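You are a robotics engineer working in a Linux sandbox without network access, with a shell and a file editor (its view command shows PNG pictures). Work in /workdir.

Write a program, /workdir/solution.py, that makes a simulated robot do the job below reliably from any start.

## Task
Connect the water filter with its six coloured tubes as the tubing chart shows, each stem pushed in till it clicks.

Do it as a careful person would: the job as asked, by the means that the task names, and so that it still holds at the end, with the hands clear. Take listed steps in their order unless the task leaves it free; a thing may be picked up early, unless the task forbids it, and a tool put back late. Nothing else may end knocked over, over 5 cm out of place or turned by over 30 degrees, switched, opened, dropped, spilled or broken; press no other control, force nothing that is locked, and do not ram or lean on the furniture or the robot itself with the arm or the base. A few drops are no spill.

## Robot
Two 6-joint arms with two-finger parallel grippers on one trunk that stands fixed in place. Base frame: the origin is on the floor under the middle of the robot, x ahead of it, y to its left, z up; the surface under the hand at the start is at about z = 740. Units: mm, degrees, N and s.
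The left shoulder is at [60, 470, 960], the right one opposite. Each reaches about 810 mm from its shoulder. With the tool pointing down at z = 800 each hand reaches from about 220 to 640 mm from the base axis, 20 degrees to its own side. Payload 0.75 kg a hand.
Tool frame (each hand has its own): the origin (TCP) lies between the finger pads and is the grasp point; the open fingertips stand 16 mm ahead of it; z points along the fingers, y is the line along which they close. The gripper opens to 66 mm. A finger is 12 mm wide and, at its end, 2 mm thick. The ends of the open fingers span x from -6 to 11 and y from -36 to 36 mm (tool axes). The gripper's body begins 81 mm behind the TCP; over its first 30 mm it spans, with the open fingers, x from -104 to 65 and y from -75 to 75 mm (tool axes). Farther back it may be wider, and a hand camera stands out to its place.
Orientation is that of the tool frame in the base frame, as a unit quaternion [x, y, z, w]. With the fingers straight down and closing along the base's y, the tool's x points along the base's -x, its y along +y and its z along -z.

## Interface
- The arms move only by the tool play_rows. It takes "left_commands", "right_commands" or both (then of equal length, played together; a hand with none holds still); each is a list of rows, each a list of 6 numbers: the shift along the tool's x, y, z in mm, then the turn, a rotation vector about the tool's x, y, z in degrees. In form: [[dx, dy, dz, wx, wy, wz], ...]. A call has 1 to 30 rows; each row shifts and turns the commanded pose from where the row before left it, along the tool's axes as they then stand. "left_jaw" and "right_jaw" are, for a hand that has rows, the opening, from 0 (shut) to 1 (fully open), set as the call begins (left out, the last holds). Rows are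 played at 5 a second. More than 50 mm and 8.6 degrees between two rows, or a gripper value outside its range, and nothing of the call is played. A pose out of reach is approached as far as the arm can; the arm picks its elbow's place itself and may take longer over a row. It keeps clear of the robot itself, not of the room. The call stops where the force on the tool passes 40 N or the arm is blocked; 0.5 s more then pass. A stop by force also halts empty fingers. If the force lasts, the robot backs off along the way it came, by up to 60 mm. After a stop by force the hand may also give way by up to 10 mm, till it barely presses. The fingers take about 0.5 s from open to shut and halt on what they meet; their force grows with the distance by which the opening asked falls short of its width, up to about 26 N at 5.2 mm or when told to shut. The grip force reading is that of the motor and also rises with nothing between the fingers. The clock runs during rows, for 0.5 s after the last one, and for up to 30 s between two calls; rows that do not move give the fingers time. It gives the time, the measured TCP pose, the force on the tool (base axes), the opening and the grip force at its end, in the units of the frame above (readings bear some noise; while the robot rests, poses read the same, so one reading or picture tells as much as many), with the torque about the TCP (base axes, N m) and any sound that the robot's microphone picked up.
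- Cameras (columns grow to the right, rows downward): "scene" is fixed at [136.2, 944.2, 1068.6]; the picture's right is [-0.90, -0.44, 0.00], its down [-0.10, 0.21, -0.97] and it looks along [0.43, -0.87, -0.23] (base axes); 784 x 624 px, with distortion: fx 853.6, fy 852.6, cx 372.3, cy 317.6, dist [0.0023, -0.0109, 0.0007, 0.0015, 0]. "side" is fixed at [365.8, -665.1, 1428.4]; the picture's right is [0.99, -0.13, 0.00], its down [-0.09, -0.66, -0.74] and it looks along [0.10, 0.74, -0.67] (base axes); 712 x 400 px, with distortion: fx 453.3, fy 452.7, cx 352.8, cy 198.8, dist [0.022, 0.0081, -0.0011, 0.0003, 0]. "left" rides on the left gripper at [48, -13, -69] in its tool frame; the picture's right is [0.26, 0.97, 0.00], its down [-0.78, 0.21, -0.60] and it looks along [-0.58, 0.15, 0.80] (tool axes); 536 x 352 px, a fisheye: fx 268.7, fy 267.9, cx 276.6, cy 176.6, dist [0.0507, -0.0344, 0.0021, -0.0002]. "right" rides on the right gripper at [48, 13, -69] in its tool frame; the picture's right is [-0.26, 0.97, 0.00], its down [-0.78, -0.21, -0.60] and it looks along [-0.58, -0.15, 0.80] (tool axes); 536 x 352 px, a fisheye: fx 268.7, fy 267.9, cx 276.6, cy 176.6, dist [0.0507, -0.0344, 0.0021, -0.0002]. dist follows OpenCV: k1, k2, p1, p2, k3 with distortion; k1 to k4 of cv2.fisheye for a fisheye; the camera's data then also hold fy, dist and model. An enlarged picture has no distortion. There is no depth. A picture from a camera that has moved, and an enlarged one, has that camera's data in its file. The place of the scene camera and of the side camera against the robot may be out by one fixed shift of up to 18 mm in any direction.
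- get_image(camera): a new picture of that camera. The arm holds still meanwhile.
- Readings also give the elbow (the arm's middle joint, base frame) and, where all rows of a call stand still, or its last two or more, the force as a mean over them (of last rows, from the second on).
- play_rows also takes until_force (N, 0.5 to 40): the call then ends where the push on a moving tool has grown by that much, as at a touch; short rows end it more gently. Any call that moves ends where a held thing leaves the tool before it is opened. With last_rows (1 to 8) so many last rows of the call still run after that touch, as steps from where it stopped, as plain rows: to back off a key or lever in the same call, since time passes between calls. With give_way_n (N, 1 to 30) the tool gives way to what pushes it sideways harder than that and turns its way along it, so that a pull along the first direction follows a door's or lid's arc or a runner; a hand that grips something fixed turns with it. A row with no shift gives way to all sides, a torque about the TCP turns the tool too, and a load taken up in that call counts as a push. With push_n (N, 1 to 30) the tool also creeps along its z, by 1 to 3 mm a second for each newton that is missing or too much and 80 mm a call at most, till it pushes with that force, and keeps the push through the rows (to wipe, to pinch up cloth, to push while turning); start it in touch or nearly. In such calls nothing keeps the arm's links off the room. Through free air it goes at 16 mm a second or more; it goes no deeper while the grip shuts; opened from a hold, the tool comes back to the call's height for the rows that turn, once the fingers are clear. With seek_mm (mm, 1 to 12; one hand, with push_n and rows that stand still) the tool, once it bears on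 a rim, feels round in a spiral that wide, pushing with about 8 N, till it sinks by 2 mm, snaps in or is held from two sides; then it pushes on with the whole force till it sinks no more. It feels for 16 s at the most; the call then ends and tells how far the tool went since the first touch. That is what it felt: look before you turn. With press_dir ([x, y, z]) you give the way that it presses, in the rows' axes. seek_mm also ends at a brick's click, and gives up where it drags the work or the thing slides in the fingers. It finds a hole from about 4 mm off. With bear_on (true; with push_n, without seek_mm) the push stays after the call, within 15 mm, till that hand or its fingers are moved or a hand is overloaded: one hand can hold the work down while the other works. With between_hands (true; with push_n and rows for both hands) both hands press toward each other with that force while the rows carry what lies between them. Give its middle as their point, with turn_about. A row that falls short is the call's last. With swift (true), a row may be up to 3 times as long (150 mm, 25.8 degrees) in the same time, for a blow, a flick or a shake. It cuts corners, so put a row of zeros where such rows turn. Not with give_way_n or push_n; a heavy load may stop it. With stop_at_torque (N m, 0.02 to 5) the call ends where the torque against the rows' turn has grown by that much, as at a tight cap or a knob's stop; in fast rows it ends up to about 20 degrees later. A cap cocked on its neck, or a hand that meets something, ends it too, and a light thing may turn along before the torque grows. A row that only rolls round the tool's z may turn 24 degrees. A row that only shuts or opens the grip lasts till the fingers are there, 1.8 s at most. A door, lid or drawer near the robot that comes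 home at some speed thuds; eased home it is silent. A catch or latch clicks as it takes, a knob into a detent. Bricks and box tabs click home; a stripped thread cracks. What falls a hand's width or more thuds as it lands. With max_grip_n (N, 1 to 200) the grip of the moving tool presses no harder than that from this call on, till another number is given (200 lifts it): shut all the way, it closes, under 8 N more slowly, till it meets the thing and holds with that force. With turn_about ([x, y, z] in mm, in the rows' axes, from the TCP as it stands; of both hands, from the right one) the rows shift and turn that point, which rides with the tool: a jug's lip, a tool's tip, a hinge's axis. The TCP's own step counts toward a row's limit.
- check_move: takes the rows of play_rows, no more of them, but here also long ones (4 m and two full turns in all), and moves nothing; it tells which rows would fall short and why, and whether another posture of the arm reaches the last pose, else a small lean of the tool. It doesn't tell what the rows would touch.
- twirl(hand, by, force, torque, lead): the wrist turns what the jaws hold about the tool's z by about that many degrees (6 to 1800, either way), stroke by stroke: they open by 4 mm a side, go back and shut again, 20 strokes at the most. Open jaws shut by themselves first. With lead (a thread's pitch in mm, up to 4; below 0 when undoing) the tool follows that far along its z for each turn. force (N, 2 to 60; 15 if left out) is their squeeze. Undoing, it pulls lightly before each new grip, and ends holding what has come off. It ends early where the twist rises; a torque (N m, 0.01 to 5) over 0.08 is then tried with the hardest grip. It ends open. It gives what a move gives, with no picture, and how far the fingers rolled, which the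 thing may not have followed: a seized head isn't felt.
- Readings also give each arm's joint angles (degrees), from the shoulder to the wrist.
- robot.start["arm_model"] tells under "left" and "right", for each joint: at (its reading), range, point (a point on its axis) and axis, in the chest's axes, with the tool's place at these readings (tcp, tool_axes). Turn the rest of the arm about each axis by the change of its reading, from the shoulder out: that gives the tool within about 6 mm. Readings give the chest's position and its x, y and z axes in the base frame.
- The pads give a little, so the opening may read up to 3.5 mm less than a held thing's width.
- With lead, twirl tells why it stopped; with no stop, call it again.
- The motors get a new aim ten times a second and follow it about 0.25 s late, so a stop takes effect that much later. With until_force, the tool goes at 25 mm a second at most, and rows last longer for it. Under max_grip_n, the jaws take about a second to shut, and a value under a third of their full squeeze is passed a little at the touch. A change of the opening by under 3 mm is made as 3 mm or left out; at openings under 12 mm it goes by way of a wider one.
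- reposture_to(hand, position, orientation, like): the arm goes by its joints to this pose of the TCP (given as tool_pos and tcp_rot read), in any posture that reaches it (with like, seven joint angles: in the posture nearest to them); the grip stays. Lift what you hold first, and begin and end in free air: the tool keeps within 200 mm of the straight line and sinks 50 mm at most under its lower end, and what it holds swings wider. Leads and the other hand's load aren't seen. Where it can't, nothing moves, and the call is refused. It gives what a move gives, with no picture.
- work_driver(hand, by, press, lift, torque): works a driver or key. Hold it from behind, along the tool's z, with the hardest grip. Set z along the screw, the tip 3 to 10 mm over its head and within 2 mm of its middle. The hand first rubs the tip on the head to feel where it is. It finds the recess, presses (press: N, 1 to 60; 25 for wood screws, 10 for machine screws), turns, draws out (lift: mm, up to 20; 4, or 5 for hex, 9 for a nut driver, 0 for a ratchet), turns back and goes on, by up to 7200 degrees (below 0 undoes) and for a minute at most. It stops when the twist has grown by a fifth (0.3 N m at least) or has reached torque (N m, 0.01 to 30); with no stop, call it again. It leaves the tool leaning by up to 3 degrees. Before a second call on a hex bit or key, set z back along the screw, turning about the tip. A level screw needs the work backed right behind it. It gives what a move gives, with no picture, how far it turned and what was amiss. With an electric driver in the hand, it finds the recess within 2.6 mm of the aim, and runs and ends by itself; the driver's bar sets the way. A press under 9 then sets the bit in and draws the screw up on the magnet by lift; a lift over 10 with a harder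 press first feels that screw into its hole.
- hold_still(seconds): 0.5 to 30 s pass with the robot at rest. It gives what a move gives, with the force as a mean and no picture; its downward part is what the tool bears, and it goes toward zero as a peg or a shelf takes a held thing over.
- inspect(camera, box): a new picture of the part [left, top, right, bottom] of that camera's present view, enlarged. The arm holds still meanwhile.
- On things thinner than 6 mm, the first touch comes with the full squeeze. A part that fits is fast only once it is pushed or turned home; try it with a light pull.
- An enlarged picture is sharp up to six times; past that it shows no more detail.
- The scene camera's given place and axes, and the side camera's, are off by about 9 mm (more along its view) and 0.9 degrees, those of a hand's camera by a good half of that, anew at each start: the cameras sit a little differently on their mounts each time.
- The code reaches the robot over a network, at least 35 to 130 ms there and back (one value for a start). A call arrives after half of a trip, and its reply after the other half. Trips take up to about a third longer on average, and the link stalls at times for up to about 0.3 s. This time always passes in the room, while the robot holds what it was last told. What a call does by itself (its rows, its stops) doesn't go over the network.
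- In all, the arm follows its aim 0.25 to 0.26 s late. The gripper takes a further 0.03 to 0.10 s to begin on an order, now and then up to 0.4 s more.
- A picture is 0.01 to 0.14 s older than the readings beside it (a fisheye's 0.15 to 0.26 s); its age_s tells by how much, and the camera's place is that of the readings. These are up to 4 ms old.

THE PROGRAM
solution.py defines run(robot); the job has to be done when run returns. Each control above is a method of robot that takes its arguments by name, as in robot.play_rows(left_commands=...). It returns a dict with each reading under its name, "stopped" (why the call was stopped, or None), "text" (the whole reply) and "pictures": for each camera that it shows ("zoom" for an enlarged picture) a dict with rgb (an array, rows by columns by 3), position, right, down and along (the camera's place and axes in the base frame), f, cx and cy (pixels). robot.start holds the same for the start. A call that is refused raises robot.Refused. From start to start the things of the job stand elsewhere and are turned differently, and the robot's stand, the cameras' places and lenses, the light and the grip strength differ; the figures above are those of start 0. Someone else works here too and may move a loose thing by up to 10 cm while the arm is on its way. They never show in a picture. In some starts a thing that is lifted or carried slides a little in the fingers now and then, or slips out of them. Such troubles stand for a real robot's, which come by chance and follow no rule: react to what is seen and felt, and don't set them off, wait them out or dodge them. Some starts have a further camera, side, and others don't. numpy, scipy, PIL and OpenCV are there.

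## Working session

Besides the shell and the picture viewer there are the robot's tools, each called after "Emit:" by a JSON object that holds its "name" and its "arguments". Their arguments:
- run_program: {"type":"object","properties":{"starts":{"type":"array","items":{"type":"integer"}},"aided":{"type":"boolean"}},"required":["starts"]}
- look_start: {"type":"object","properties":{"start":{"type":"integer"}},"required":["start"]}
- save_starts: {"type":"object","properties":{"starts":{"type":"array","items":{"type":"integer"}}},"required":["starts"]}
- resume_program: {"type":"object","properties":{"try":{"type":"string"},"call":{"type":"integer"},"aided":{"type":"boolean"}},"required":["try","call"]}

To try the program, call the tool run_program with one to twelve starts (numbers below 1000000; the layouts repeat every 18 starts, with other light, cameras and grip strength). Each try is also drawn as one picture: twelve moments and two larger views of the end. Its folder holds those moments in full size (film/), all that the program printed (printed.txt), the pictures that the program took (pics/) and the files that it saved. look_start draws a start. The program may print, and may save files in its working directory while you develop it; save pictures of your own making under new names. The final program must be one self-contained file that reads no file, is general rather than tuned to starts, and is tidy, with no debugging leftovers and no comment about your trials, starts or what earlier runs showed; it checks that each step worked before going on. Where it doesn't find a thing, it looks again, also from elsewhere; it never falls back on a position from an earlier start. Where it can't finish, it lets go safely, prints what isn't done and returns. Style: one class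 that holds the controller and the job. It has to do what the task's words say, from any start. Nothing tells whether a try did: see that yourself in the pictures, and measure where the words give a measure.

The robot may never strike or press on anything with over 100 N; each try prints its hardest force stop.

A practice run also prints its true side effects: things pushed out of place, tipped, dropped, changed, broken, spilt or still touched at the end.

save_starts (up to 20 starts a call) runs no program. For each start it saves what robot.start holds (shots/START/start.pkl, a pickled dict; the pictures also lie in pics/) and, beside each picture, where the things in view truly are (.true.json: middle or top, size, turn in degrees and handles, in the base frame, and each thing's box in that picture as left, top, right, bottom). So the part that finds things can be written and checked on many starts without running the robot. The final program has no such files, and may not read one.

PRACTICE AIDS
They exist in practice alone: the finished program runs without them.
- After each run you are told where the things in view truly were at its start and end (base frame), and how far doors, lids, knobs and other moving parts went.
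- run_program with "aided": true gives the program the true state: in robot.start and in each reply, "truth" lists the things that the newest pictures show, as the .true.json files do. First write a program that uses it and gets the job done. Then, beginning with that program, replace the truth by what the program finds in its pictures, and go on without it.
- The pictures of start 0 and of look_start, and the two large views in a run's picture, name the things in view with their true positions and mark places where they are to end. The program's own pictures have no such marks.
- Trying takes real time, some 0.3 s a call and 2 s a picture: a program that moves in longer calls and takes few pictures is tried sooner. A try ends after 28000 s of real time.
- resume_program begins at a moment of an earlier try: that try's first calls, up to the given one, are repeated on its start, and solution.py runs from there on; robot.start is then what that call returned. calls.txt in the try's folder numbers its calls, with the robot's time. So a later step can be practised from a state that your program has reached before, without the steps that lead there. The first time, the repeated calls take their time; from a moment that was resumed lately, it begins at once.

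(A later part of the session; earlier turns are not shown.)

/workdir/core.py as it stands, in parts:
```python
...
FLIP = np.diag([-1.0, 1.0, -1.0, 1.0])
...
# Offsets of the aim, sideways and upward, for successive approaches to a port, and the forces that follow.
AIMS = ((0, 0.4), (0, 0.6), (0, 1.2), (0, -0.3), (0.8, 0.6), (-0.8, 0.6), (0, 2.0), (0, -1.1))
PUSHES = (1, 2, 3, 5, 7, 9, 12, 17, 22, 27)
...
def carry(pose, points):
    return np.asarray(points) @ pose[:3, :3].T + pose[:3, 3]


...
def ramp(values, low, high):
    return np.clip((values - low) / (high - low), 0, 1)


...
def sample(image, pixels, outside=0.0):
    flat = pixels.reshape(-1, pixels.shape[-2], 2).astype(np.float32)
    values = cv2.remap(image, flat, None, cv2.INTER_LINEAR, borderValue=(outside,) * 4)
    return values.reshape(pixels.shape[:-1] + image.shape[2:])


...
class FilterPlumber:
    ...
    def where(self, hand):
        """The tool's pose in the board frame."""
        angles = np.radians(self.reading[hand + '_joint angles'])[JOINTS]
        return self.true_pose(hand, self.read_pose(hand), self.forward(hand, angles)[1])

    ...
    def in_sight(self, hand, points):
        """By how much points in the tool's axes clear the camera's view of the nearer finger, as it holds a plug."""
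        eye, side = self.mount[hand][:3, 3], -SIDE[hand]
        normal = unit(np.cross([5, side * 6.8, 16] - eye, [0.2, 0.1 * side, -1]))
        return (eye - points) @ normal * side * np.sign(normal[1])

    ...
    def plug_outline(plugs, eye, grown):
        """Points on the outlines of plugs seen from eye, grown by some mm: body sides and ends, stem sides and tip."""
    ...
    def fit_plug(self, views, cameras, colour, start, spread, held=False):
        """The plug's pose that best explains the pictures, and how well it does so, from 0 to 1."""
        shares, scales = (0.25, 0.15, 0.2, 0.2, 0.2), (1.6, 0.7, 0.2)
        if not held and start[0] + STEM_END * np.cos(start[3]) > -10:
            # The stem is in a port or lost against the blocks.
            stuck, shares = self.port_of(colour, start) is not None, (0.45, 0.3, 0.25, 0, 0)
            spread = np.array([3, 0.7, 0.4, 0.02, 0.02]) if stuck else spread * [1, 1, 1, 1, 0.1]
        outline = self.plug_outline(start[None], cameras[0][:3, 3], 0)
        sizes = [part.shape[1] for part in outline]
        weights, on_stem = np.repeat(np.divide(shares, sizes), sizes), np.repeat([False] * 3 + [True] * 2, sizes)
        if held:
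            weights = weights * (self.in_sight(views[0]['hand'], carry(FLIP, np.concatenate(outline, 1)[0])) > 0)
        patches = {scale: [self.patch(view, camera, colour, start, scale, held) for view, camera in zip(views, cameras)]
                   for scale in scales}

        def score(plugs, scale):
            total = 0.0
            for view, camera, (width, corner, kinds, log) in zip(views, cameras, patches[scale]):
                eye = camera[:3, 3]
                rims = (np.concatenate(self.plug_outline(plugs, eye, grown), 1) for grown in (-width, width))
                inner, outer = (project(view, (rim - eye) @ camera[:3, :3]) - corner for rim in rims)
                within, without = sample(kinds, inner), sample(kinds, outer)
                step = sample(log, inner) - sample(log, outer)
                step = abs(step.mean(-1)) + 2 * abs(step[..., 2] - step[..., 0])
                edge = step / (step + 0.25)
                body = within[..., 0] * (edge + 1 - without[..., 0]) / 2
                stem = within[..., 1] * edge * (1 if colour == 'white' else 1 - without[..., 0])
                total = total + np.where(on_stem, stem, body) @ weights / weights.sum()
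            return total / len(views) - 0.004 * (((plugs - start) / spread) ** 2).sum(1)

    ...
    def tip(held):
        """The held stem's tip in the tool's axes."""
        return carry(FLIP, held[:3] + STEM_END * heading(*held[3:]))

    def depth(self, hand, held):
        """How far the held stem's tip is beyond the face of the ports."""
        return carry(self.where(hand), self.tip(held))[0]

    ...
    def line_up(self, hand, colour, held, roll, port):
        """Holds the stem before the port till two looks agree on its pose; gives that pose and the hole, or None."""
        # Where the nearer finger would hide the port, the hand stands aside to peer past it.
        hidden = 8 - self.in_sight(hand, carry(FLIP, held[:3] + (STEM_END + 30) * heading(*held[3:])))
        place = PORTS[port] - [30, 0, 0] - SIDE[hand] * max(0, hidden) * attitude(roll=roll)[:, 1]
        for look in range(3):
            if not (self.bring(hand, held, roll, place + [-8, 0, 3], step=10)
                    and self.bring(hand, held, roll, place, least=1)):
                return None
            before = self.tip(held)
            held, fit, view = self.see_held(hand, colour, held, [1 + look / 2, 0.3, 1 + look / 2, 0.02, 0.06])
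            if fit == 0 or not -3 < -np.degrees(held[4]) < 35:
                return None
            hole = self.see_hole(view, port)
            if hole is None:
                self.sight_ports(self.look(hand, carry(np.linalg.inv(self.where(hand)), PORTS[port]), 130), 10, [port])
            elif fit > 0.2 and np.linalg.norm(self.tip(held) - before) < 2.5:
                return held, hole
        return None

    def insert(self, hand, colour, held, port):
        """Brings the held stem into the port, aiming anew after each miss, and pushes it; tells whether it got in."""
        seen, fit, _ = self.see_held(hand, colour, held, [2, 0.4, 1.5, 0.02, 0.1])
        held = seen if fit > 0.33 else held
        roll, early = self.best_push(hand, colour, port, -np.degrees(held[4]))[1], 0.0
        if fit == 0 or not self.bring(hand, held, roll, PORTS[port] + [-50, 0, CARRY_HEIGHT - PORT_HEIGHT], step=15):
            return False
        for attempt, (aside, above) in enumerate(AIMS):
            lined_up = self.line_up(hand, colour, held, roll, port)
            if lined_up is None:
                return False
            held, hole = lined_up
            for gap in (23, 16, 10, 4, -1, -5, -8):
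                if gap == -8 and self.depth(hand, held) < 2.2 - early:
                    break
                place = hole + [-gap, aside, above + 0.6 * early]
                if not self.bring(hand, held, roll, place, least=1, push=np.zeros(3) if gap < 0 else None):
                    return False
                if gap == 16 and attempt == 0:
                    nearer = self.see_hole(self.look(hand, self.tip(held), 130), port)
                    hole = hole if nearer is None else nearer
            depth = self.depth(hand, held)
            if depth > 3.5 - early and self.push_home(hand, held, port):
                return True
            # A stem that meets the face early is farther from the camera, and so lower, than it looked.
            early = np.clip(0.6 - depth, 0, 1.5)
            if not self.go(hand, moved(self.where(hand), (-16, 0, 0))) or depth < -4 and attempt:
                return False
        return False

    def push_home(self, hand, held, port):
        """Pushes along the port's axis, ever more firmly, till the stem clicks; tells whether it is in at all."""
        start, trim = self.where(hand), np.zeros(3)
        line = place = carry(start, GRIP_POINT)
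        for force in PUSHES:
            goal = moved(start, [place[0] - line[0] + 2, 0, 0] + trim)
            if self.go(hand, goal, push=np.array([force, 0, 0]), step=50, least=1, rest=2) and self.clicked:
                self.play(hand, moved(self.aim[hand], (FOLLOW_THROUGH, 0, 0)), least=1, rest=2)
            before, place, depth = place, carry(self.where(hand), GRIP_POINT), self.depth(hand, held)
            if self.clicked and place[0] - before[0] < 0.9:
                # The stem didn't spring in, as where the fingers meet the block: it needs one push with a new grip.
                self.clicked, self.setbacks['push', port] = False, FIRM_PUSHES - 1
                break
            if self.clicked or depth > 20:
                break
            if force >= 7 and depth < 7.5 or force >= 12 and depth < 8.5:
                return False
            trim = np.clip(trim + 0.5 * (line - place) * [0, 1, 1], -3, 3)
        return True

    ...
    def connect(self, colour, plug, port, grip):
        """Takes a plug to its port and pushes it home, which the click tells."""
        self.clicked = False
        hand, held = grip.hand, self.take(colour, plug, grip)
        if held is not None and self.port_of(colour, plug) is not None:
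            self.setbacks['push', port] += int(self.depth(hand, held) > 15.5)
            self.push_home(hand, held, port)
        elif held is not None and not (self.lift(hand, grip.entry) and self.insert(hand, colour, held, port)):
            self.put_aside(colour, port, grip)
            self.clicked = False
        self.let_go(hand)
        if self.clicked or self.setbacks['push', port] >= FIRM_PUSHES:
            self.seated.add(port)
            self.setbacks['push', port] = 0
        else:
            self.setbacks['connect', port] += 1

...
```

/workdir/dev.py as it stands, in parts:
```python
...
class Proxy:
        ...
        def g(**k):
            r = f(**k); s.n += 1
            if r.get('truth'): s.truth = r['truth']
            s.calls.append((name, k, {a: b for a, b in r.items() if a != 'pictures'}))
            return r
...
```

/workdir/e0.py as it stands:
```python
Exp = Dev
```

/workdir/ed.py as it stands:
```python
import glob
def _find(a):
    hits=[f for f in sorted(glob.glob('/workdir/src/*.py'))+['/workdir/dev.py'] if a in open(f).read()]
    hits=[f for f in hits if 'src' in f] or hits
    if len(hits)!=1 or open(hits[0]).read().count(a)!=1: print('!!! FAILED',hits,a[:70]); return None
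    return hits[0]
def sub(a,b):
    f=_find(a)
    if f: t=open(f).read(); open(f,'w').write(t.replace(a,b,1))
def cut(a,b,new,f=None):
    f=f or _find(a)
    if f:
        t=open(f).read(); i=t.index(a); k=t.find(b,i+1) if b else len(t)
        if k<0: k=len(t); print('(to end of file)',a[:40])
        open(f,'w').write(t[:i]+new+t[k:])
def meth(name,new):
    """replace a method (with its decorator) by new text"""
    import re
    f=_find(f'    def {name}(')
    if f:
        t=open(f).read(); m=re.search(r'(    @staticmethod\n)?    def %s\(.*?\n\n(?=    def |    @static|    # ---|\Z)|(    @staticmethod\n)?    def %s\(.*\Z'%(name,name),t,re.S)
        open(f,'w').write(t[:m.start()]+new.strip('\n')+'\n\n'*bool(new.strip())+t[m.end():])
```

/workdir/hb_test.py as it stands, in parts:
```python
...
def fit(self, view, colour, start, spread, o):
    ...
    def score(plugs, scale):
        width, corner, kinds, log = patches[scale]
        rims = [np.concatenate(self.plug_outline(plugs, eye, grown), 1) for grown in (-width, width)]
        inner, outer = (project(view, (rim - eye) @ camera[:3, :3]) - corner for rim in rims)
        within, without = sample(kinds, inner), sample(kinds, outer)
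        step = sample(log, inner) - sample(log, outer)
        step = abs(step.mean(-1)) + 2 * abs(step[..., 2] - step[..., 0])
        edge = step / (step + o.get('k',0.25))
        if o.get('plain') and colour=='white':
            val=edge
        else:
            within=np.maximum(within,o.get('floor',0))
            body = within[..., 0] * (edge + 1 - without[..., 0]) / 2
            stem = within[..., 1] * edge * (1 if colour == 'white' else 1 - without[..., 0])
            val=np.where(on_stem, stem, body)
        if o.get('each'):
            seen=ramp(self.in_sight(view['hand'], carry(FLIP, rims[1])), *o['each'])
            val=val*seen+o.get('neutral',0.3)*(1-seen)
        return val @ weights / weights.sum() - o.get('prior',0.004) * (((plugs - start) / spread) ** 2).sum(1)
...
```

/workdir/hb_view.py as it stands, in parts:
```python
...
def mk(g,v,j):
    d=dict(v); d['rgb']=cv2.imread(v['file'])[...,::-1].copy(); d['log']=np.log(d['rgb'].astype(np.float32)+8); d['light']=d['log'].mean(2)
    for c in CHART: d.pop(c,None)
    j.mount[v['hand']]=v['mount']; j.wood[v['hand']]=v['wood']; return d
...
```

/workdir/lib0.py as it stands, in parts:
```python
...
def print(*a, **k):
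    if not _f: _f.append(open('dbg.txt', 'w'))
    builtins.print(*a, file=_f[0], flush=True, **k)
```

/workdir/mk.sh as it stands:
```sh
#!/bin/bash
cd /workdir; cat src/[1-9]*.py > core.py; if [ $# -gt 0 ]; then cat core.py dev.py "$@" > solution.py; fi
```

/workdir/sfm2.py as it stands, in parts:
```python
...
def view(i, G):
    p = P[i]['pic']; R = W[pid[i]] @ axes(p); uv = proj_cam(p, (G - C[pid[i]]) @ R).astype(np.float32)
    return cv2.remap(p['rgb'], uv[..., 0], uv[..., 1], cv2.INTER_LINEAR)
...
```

View /workdir/v/m.png

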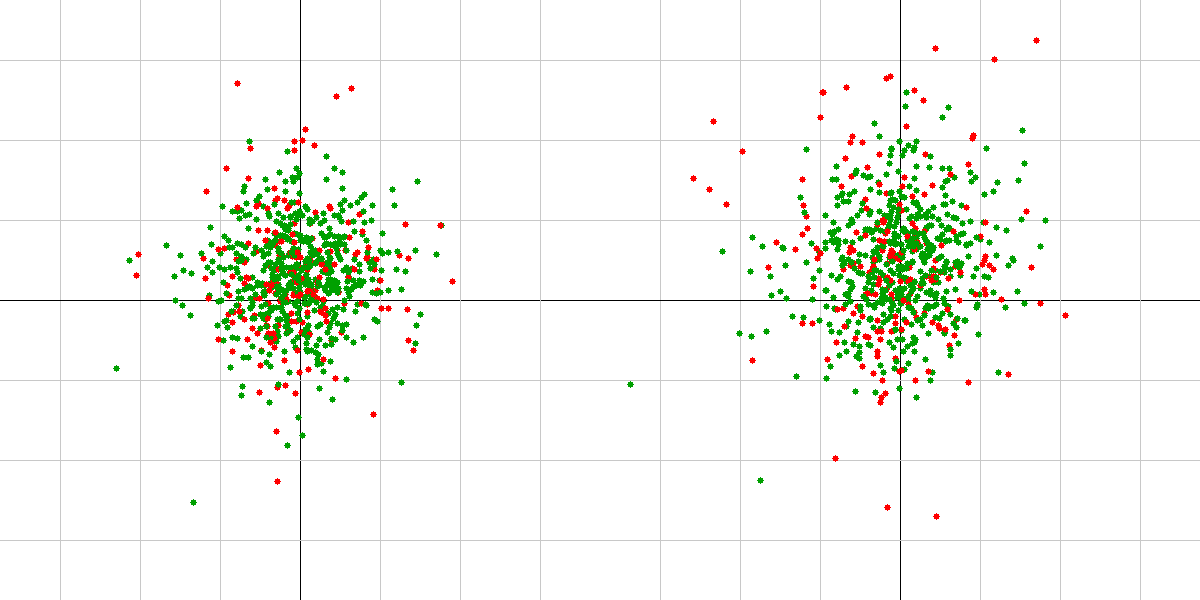

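```bash
cd /workdir && cat > e_.py <<'EOF'
from ed import *
sub("""        outline = self.plug_outline(start[None], cameras[0][:3, 3], 0)
        sizes = [part.shape[1] for part in outline]
""","""        sizes = [part.shape[1] for part in self.plug_outline(start[None], cameras[0][:3, 3], 0)]
""")
sub("""        if held:
            weights = weights * (self.in_sight(views[0]['hand'], carry(FLIP, np.concatenate(outline, 1)[0])) > 0)
""","""        # In the gripper's shadow, colours tell less and edges are fainter.
        least_colour, faint_edge = (0.7, 0.15) if held else (0.0, 0.25)
""")
sub("""                rims = (np.concatenate(self.plug_outline(plugs, eye, grown), 1) for grown in (-width, width))
""","""                rims = [np.concatenate(self.plug_outline(plugs, eye, grown), 1) for grown in (-width, width)]
""")
sub("within, without = sample(kinds, inner), sample(kinds, outer)","within, without = np.maximum(sample(kinds, inner), least_colour), sample(kinds, outer)")
sub("edge = step / (step + 0.25)","edge = step / (step + faint_edge)")
sub("""                total = total + np.where(on_stem, stem, body) @ weights / weights.sum()
""","""                shown = ramp(self.in_sight(view['hand'], carry(FLIP, rims[1])), 0.3, 1.0) if held else 1
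                total = total + (shown * np.where(on_stem, stem, body) + (1 - shown) * 0.4) @ weights
""")
sub("AIMS = ((0, 0.4), (0, 0.6), (0, 1.2), (0, -0.3), (0.8, 0.6), (-0.8, 0.6), (0, 2.0), (0, -1.1))","AIMS = ((0, 0.6), (0, 0.8), (0, 1.4), (0, -0.1), (0.8, 0.8), (-0.8, 0.8), (0, 2.2), (0, -0.9))")
sub("elif fit > 0.2 and","elif fit > 0.3 and")
sub("held = seen if fit > 0.33 else held","held = seen if fit > 0.45 else held")
sub("early = np.clip(0.6 - depth, 0, 1.5)","early = np.clip(0.3 - depth, 0, 1.5)")
sub("force >= 7 and depth < 7.5 or force >= 12 and depth < 8.5","force >= 7 and depth < 7.2 or force >= 12 and depth < 8.2")
sub("self.depth(hand, held) > 15.5","self.depth(hand, held) > 15.5")
EOF
python3 e_.py && ./mk.sh && cat > hb_first.py <<'EOF'
from hb_view import *
from multiprocessing import Pool
cv2.setNumThreads(1)
def one(g):
    out=[]
    for k,v in enumerate(g['views'][:2]):
        d=mk(g,v,j); out.append(j.fit_plug([d],[FLIP@v['mount']],g['colour'],v['start'],v['spread'],True))
    return out
if __name__=='__main__':
    W=[g for g in G if len(g['views'])>1]
    with Pool(2) as P: R=P.map(one,W)
    f=np.array([r[0][1] for r in R]); e1=np.array([np.linalg.norm(j.tip(r[0][0])-j.tip(r[1][0])) for r in R]); e0=np.array([np.linalg.norm(j.tip(g['views'][0]['start'])-j.tip(r[1][0])) for g,r in zip(W,R)])
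    for a,b in ((0,.4),(.4,.43),(.43,.46),(.46,.5),(.5,1)):
        m=(f>=a)&(f<b); print(a,b,m.sum(),'first',np.percentile(e1[m],[50,90,100]) if m.any() else '','prior',np.percentile(e0[m],[50,90,100]) if m.any() else '')
    print(np.percentile([r[1][1] for r in R],[0,1,5,50]))
EOF
python3 hb_first.py; diff core.py core_final.py
```

```text
0 0.4 3 first [1.55 4.09 4.72] prior [0.87 7.39 9.02]
0.4 0.43 4 first [2.04 4.44 5.43] prior [1.89 2.71 2.72]
0.43 0.46 8 first [0.8  1.63 2.18] prior [1.19 2.2  2.76]
0.46 0.5 21 first [0.93 2.09 2.42] prior [ 1.1   3.84 12.87]
0.5 1 525 first [0.48 1.25 4.81] prior [ 1.12  2.18 13.38]
[0.33 0.41 0.46 0.56]
63c63
< AIMS = ((0, 0.6), (0, 0.8), (0, 1.4), (0, -0.1), (0.8, 0.8), (-0.8, 0.8), (0, 2.2), (0, -0.9))
---
> AIMS = ((0, 0.4), (0, 0.6), (0, 1.2), (0, -0.3), (0.8, 0.6), (-0.8, 0.6), (0, 2.0), (0, -1.1))
682c682,683
<         sizes = [part.shape[1] for part in self.plug_outline(start[None], cameras[0][:3, 3], 0)]
---
>         outline = self.plug_outline(start[None], cameras[0][:3, 3], 0)
>         sizes = [part.shape[1] for part in outline]
684,685c685,686
<         # In the gripper's shadow, colours tell less and edges are fainter.
<         least_colour, faint_edge = (0.7, 0.15) if held else (0.0, 0.25)
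---
>         if held:
>             weights = weights * (self.in_sight(views[0]['hand'], carry(FLIP, np.concatenate(outline, 1)[0])) > 0)
693c694
<                 rims = [np.concatenate(self.plug_outline(plugs, eye, grown), 1) for grown in (-width, width)]
---
>                 rims = (np.concatenate(self.plug_outline(plugs, eye, grown), 1) for grown in (-width, width))
695c696
<                 within, without = np.maximum(sample(kinds, inner), least_colour), sample(kinds, outer)
---
>                 within, without = sample(kinds, inner), sample(kinds, outer)
698c699
<                 edge = step / (step + faint_edge)
---
>                 edge = step / (step + 0.25)
701,702c702
<                 shown = ramp(self.in_sight(view['hand'], carry(FLIP, rims[1])), 0.3, 1.0) if held else 1
<                 total = total + (shown * np.where(on_stem, stem, body) + (1 - shown) * 0.4) @ weights
---
>                 total = total + np.where(on_stem, stem, body) @ weights / weights.sum()
1251c1251
<             elif fit > 0.3 and np.linalg.norm(self.tip(held) - before) < 2.5:
---
>             elif fit > 0.2 and np.linalg.norm(self.tip(held) - before) < 2.5:
1258c1258
<         held = seen if fit > 0.45 else held
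---
>         held = seen if fit > 0.33 else held
1280c1280
<             early = np.clip(0.3 - depth, 0, 1.5)
---
>             early = np.clip(0.6 - depth, 0, 1.5)
1300c1300
<             if force >= 7 and depth < 7.2 or force >= 12 and depth < 8.2:
---
>             if force >= 7 and depth < 7.5 or force >= 12 and depth < 8.5:
```

```bash
cd /workdir && cp -r src src_ctx11 && ./mk.sh e0.py && python3 -c "import ast;ast.parse(open('solution.py').read())"
```

```text
(no output)
```

Emit:
{"name": "run_program", "arguments": {"starts": [36006,48,36000,36002,57,1011], "aided": true}}

```text
start 36006: the program ran to its end; ended at 1407 s after 983 calls; force stops 6, the hardest at 43 N; side effects: none; picture: runs/049_start36006/film.png
truly, at the start (base frame, mm): red tube middle [305.0, 160.0, 744.0]; red stem plug middle [398.0, 205.0, 747.0], turned -84.0 degrees; red stem plug middle [406.0, 137.0, 747.0], turned -84.0 degrees; white tube middle [273.0, 341.0, 744.0]; white stem plug middle [357.0, 402.0, 747.0], turned -74.0 degrees; white stem plug middle [376.0, 337.0, 747.0], turned -73.0 degrees; green tube middle [362.0, -37.0, 747.0]; green stem plug middle [467.0, -45.0, 748.0], turned -114.0 degrees; green stem plug middle [435.0, -113.0, 748.0], turned -118.0 degrees; blue tube middle [392.0, 13.0, 744.0]; blue stem plug middle [459.0, 120.0, 747.0], turned -49.0 degrees; blue stem plug middle [517.0, 22.0, 747.0], turned -69.0 degrees; black tube middle [394.0, -191.0, 744.0]; black stem plug middle [477.0, -129.0, 747.0], turned -72.0 degrees; black stem plug middle [498.0, -194.0, 747.0], turned -72.0 degrees; yellow tube middle [422.0, -344.0, 752.0]
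truly, at the end (base frame, mm): red tube middle [470.0, 327.0, 774.0]; red stem plug middle [567.0, 370.0, 785.0], turned -90.0 degrees; red stem plug middle [567.0, 285.0, 785.0], turned -90.0 degrees; white tube middle [470.0, 198.0, 773.0]; white stem plug middle [567.0, 235.0, 785.0], turned -90.0 degrees; white stem plug middle [567.0, 165.0, 785.0], turned -90.0 degrees; green tube middle [470.0, 76.0, 775.0]; green stem plug middle [567.0, 115.0, 785.0], turned -90.0 degrees; green stem plug middle [567.0, 45.0, 785.0], turned -90.0 degrees; blue tube middle [466.0, -114.0, 769.0]; blue stem plug middle [567.0, -5.0, 785.0], turned -89.0 degrees; blue stem plug middle [567.0, -220.0, 785.0], turned -91.0 degrees; black tube middle [471.0, -87.0, 770.0]; black stem plug middle [567.0, -55.0, 785.0], turned -89.0 degrees; black stem plug middle [567.0, -135.0, 785.0], turned -90.0 degrees; yellow tube middle [469.0, -313.0, 766.0]
seated 11 steps 17

start 48: the program ran to its end; ended at 1270 s after 920 calls; force stops 2, the hardest at 40 N; side effects: none; picture: runs/049_start48/film.png
truly, at the start (base frame, mm): red tube middle [318.0, 402.0, 744.0]; red stem plug middle [421.0, 389.0, 747.0], turned -116.0 degrees; red stem plug middle [391.0, 328.0, 747.0], turned -116.0 degrees; white tube middle [390.0, 433.0, 748.0]; white stem plug middle [461.0, 499.0, 747.0], turned -57.0 degrees; white stem plug middle [498.0, 442.0, 747.0], turned -57.0 degrees; green tube middle [416.0, 75.0, 744.0]; green stem plug middle [512.0, 114.0, 747.0], turned -87.0 degrees; green stem plug middle [515.0, 47.0, 747.0], turned -87.0 degrees; blue tube middle [364.0, 257.0, 744.0]; blue stem plug middle [480.0, 283.0, 747.0], turned -94.0 degrees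; blue stem plug middle [475.0, 215.0, 747.0], turned -94.0 degrees; black tube middle [372.0, -79.0, 744.0]; black stem plug middle [464.0, -30.0, 747.0], turned -81.0 degrees; black stem plug middle [474.0, -97.0, 747.0], turned -81.0 degrees; yellow tube middle [432.0, -227.0, 752.0]
truly, at the end (base frame, mm): red tube middle [470.0, 428.0, 773.0]; red stem plug middle [567.0, 470.0, 785.0], turned -91.0 degrees; red stem plug middle [567.0, 385.0, 785.0], turned -90.0 degrees; white tube middle [472.0, 316.0, 775.0]; white stem plug middle [567.0, 335.0, 785.0], turned -90.0 degrees; white stem plug middle [567.0, 265.0, 785.0], turned -90.0 degrees; green tube middle [470.0, 178.0, 774.0]; green stem plug middle [567.0, 215.0, 785.0], turned -90.0 degrees; green stem plug middle [567.0, 145.0, 785.0], turned -90.0 degrees; blue tube middle [465.0, -13.0, 770.0]; blue stem plug middle [567.0, 95.0, 785.0], turned -90.0 degrees; blue stem plug middle [567.0, -120.0, 785.0], turned -91.0 degrees; black tube middle [470.0, 6.0, 773.0]; black stem plug middle [567.0, 45.0, 785.0], turned -90.0 degrees; black stem plug middle [567.0, -35.0, 785.0], turned -89.0 degrees; yellow tube middle [469.0, -213.0, 765.0]
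seated 11 steps 16

start 36000: the program ran to its end; ended at 1340 s after 949 calls; force stops 2, the hardest at 40 N; side effects: none; picture: runs/049_start36000/film.png
truly, at the start (base frame, mm): red tube middle [316.0, 342.0, 746.0]; red stem plug middle [403.0, 299.0, 748.0], turned -134.0 degrees; red stem plug middle [390.0, 277.0, 748.0], turned -114.0 degrees; white tube middle [353.0, 393.0, 744.0]; white stem plug middle [423.0, 472.0, 747.0], turned -61.0 degrees; white stem plug middle [457.0, 405.0, 747.0], turned -64.0 degrees; green tube middle [376.0, 125.0, 744.0]; green stem plug middle [475.0, 93.0, 747.0], turned -127.0 degrees; green stem plug middle [434.0, 39.0, 747.0], turned -127.0 degrees; blue tube middle [318.0, 249.0, 744.0]; blue stem plug middle [436.0, 248.0, 747.0], turned -107.0 degrees; blue stem plug middle [416.0, 183.0, 747.0], turned -107.0 degrees; black tube middle [372.0, -50.0, 744.0]; black stem plug middle [467.0, -10.0, 747.0], turned -86.0 degrees; black stem plug middle [472.0, -78.0, 747.0], turned -86.0 degrees; yellow tube middle [370.0, -295.0, 752.0]
truly, at the end (base frame, mm): red tube middle [420.0, 377.0, 774.0]; red stem plug middle [517.0, 420.0, 785.0], turned -90.0 degrees; red stem plug middle [517.0, 335.0, 785.0], turned -90.0 degrees; white tube middle [420.0, 249.0, 773.0]; white stem plug middle [517.0, 285.0, 785.0], turned -90.0 degrees; white stem plug middle [517.0, 215.0, 785.0], turned -90.0 degrees; green tube middle [420.0, 129.0, 774.0]; green stem plug middle [517.0, 165.0, 785.0], turned -90.0 degrees; green stem plug middle [517.0, 95.0, 785.0], turned -90.0 degrees; blue tube middle [416.0, -63.0, 769.0]; blue stem plug middle [517.0, 45.0, 785.0], turned -90.0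 degrees; blue stem plug middle [517.0, -170.0, 785.0], turned -91.0 degrees; black tube middle [420.0, -43.0, 774.0]; black stem plug middle [517.0, -5.0, 785.0], turned -89.0 degrees; black stem plug middle [517.0, -85.0, 785.0], turned -89.0 degrees; yellow tube middle [419.0, -264.0, 766.0]
seated 11 steps 18

start 36002: the program ran to its end; ended at 1350 s after 962 calls; force stops 3, the hardest at 40 N; side effects: none; picture: runs/049_start36002/film.png
truly, at the start (base frame, mm): red tube middle [347.0, 108.0, 744.0]; red stem plug middle [406.0, 190.0, 747.0], turned -54.0 degrees; red stem plug middle [433.0, 156.0, 747.0], turned -43.0 degrees; white tube middle [267.0, 308.0, 744.0]; white stem plug middle [371.0, 302.0, 747.0], turned -113.0 degrees; white stem plug middle [345.0, 239.0, 747.0], turned -113.0 degrees; green tube middle [323.0, -217.0, 746.0]; green stem plug middle [411.0, -164.0, 748.0], turned -78.0 degrees; green stem plug middle [427.0, -229.0, 748.0], turned -78.0 degrees; blue tube middle [328.0, -51.0, 746.0]; blue stem plug middle [410.0, 15.0, 752.0], turned 143.0 degrees; blue stem plug middle [429.0, -2.0, 750.0], turned 105.0 degrees; black tube middle [387.0, -162.0, 744.0]; black stem plug middle [484.0, -125.0, 747.0], turned -88.0 degrees; black stem plug middle [486.0, -193.0, 747.0], turned -88.0 degrees; yellow tube middle [372.0, -437.0, 752.0]
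truly, at the end (base frame, mm): red tube middle [420.0, 226.0, 774.0]; red stem plug middle [517.0, 270.0, 785.0], turned -90.0 degrees; red stem plug middle [517.0, 185.0, 785.0], turned -90.0 degrees; white tube middle [420.0, 98.0, 773.0]; white stem plug middle [517.0, 135.0, 785.0], turned -90.0 degrees; white stem plug middle [517.0, 65.0, 785.0], turned -90.0 degrees; green tube middle [420.0, -21.0, 773.0]; green stem plug middle [517.0, 15.0, 785.0], turned -91.0 degrees; green stem plug middle [517.0, -55.0, 785.0], turned -90.0 degrees; blue tube middle [416.0, -213.0, 774.0]; blue stem plug middle [517.0, -320.0, 785.0], turned 89.0 degrees; blue stem plug middle [517.0, -105.0, 785.0], turned 90.0 degrees; black tube middle [420.0, -195.0, 773.0]; black stem plug middle [517.0, -155.0, 785.0], turned -89.0 degrees; black stem plug middle [517.0, -235.0, 785.0], turned -90.0 degrees; yellow tube middle [419.0, -413.0, 766.0]
seated 11 steps 17

start 57: the program ran to its end; ended at 1310 s after 936 calls; force stops 5, the hardest at 40 N; side effects: none; picture: runs/049_start57/film.png
truly, at the start (base frame, mm): red tube middle [405.0, 309.0, 754.0]; red stem plug middle [503.0, 295.0, 747.0], turned -115.0 degrees; red stem plug middle [475.0, 233.0, 747.0], turned -115.0 degrees; white tube middle [339.0, 310.0, 744.0]; white stem plug middle [413.0, 384.0, 747.0], turned -64.0 degrees; white stem plug middle [442.0, 323.0, 747.0], turned -64.0 degrees; green tube middle [393.0, 19.0, 744.0]; green stem plug middle [496.0, 23.0, 747.0], turned -107.0 degrees; green stem plug middle [478.0, -38.0, 747.0], turned -105.0 degrees; blue tube middle [343.0, 117.0, 746.0]; blue stem plug middle [425.0, 186.0, 750.0], turned 141.0 degrees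; blue stem plug middle [447.0, 150.0, 747.0], turned 100.0 degrees; black tube middle [355.0, -135.0, 744.0]; black stem plug middle [458.0, -120.0, 747.0], turned -102.0 degrees; black stem plug middle [445.0, -187.0, 747.0], turned -101.0 degrees; yellow tube middle [435.0, -350.0, 752.0]
truly, at the end (base frame, mm): red tube middle [471.0, 334.0, 783.0]; red stem plug middle [567.0, 370.0, 785.0], turned -90.0 degrees; red stem plug middle [567.0, 285.0, 785.0], turned -90.0 degrees; white tube middle [470.0, 198.0, 772.0]; white stem plug middle [567.0, 235.0, 785.0], turned -89.0 degrees; white stem plug middle [567.0, 165.0, 785.0], turned -90.0 degrees; green tube middle [470.0, 77.0, 774.0]; green stem plug middle [567.0, 115.0, 785.0], turned -90.0 degrees; green stem plug middle [567.0, 45.0, 785.0], turned -90.0 degrees; blue tube middle [466.0, -115.0, 774.0]; blue stem plug middle [567.0, -220.0, 785.0], turned 90.0 degrees; blue stem plug middle [567.0, -5.0, 785.0], turned 92.0 degrees; black tube middle [470.0, -88.0, 772.0]; black stem plug middle [567.0, -55.0, 785.0], turned -90.0 degrees; black stem plug middle [567.0, -135.0, 785.0], turned -90.0 degrees; yellow tube middle [470.0, -310.0, 765.0]
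seated 11 steps 16

start 1011: the program ran to its end; ended at 1288 s after 917 calls; force stops 6, the hardest at 40 N; side effects: none; picture: runs/049_start1011/film.png
truly, at the start (base frame, mm): red tube middle [405.0, 309.0, 754.0]; red stem plug middle [503.0, 295.0, 747.0], turned -115.0 degrees; red stem plug middle [475.0, 233.0, 747.0], turned -115.0 degrees; white tube middle [339.0, 310.0, 744.0]; white stem plug middle [413.0, 384.0, 747.0], turned -64.0 degrees; white stem plug middle [442.0, 323.0, 747.0], turned -64.0 degrees; green tube middle [393.0, 19.0, 744.0]; green stem plug middle [496.0, 23.0, 747.0], turned -107.0 degrees; green stem plug middle [478.0, -38.0, 747.0], turned -105.0 degrees; blue tube middle [343.0, 117.0, 746.0]; blue stem plug middle [425.0, 186.0, 750.0], turned 141.0 degrees; blue stem plug middle [447.0, 150.0, 747.0], turned 100.0 degrees; black tube middle [355.0, -135.0, 744.0]; black stem plug middle [458.0, -120.0, 747.0], turned -102.0 degrees; black stem plug middle [445.0, -187.0, 747.0], turned -101.0 degrees; yellow tube middle [435.0, -350.0, 752.0]
truly, at the end (base frame, mm): red tube middle [471.0, 334.0, 782.0]; red stem plug middle [567.0, 370.0, 785.0], turned -91.0 degrees; red stem plug middle [567.0, 285.0, 785.0], turned -90.0 degrees; white tube middle [470.0, 199.0, 773.0]; white stem plug middle [567.0, 235.0, 785.0], turned -90.0 degrees; white stem plug middle [567.0, 165.0, 785.0], turned -90.0 degrees; green tube middle [470.0, 77.0, 774.0]; green stem plug middle [567.0, 115.0, 785.0], turned -91.0 degrees; green stem plug middle [567.0, 45.0, 785.0], turned -90.0 degrees; blue tube middle [466.0, -115.0, 774.0]; blue stem plug middle [567.0, -220.0, 785.0], turned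 90.0 degrees; blue stem plug middle [567.0, -5.0, 785.0], turned 91.0 degrees; black tube middle [470.0, -90.0, 774.0]; black stem plug middle [567.0, -55.0, 785.0], turned -89.0 degrees; black stem plug middle [567.0, -135.0, 785.0], turned -90.0 degrees; yellow tube middle [470.0, -310.0, 765.0]
seated 11 steps 16
```

```bash
cd /workdir && python3 sum.py runs/049_* | cut -c1-220; grep -c THUD runs/049_*/dbg.txt; ./mk.sh && cp core.py solution.py && cp core.py core_final2.py && python3 -c "import ast;ast.parse(open('solution.py').read())" && awk 'length>120' solution.py | wc -l && wc -l solution.py && grep -n "print\|open(\|truth\|pickle" solution.py
```

```text
049_start1011 0:mred135 1:mwhi0 2:mgre-120 3:mblu-300 4:YEL10S 5:BLA7 6:BLA8S 7:BLU9 8:BLU6 9:GRE5 10:GRE4x2S 11:WHI3x2S 12:WHI2 13:RED1S 14:RED0 15:-
049_start36000 0:mred135 1:mgre0 2:mblu-300 3:mgre-150 4:YEL10 5:BLA7 6:BLA8 7:BLU9 8:blu6(nofit) 9:blu6(nofit) 10:GRE5S 11:BLU6 12:GRE4S 13:WHI3 14:WHI2 15:RED1 16:RED0 17:-
049_start36002 0:mblu-300 1:mred150 2:mgre-180(w-)U 3:mgre-180(w0.0)S 4:mgre-180 5:YEL10 6:BLA7S 7:BLA8 8:BLU9S 9:BLU6 10:GRE5 11:GRE4x2 12:WHI3 13:WHI2x2 14:RED1 15:RED0 16:-
049_start36006 0:mred135(w0.0) 1:mred135 2:mgre-150 3:mblu-300 4:YEL10S 5:bla7x6(push)S 6:BLA7 7:BLA8 8:BLU9 9:BLU6S 10:GRE5 11:GRE4 12:WHI3 13:WHI2S 14:RED1 15:RED0 16:-
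049_start48 0:mblu-270 1:mwhi45 2:mred150 3:mgre-150 4:YEL10S 5:BLA7 6:BLA8 7:BLU9 8:BLU6x3 9:GRE5x2 10:GRE4 11:WHI3 12:WHI2 13:RED1S 14:RED0 15:-
049_start57 0:mred135 1:mwhi0 2:mgre-120 3:mblu-300 4:YEL10 5:BLA7S 6:BLA8x2 7:BLU9 8:BLU6 9:GRE5 10:GRE4S 11:WHI3x3S 12:WHI2S 13:RED1 14:RED0S 15:-
runs/049_start1011/dbg.txt:0
runs/049_start36000/dbg.txt:0
runs/049_start36002/dbg.txt:0
runs/049_start36006/dbg.txt:0
runs/049_start48/dbg.txt:0
runs/049_start57/dbg.txt:0
0
1368 solution.py
1364:                print(f'Not done: the {colour} tube is not home in the {PORT_NAMES[port]} port.')
```

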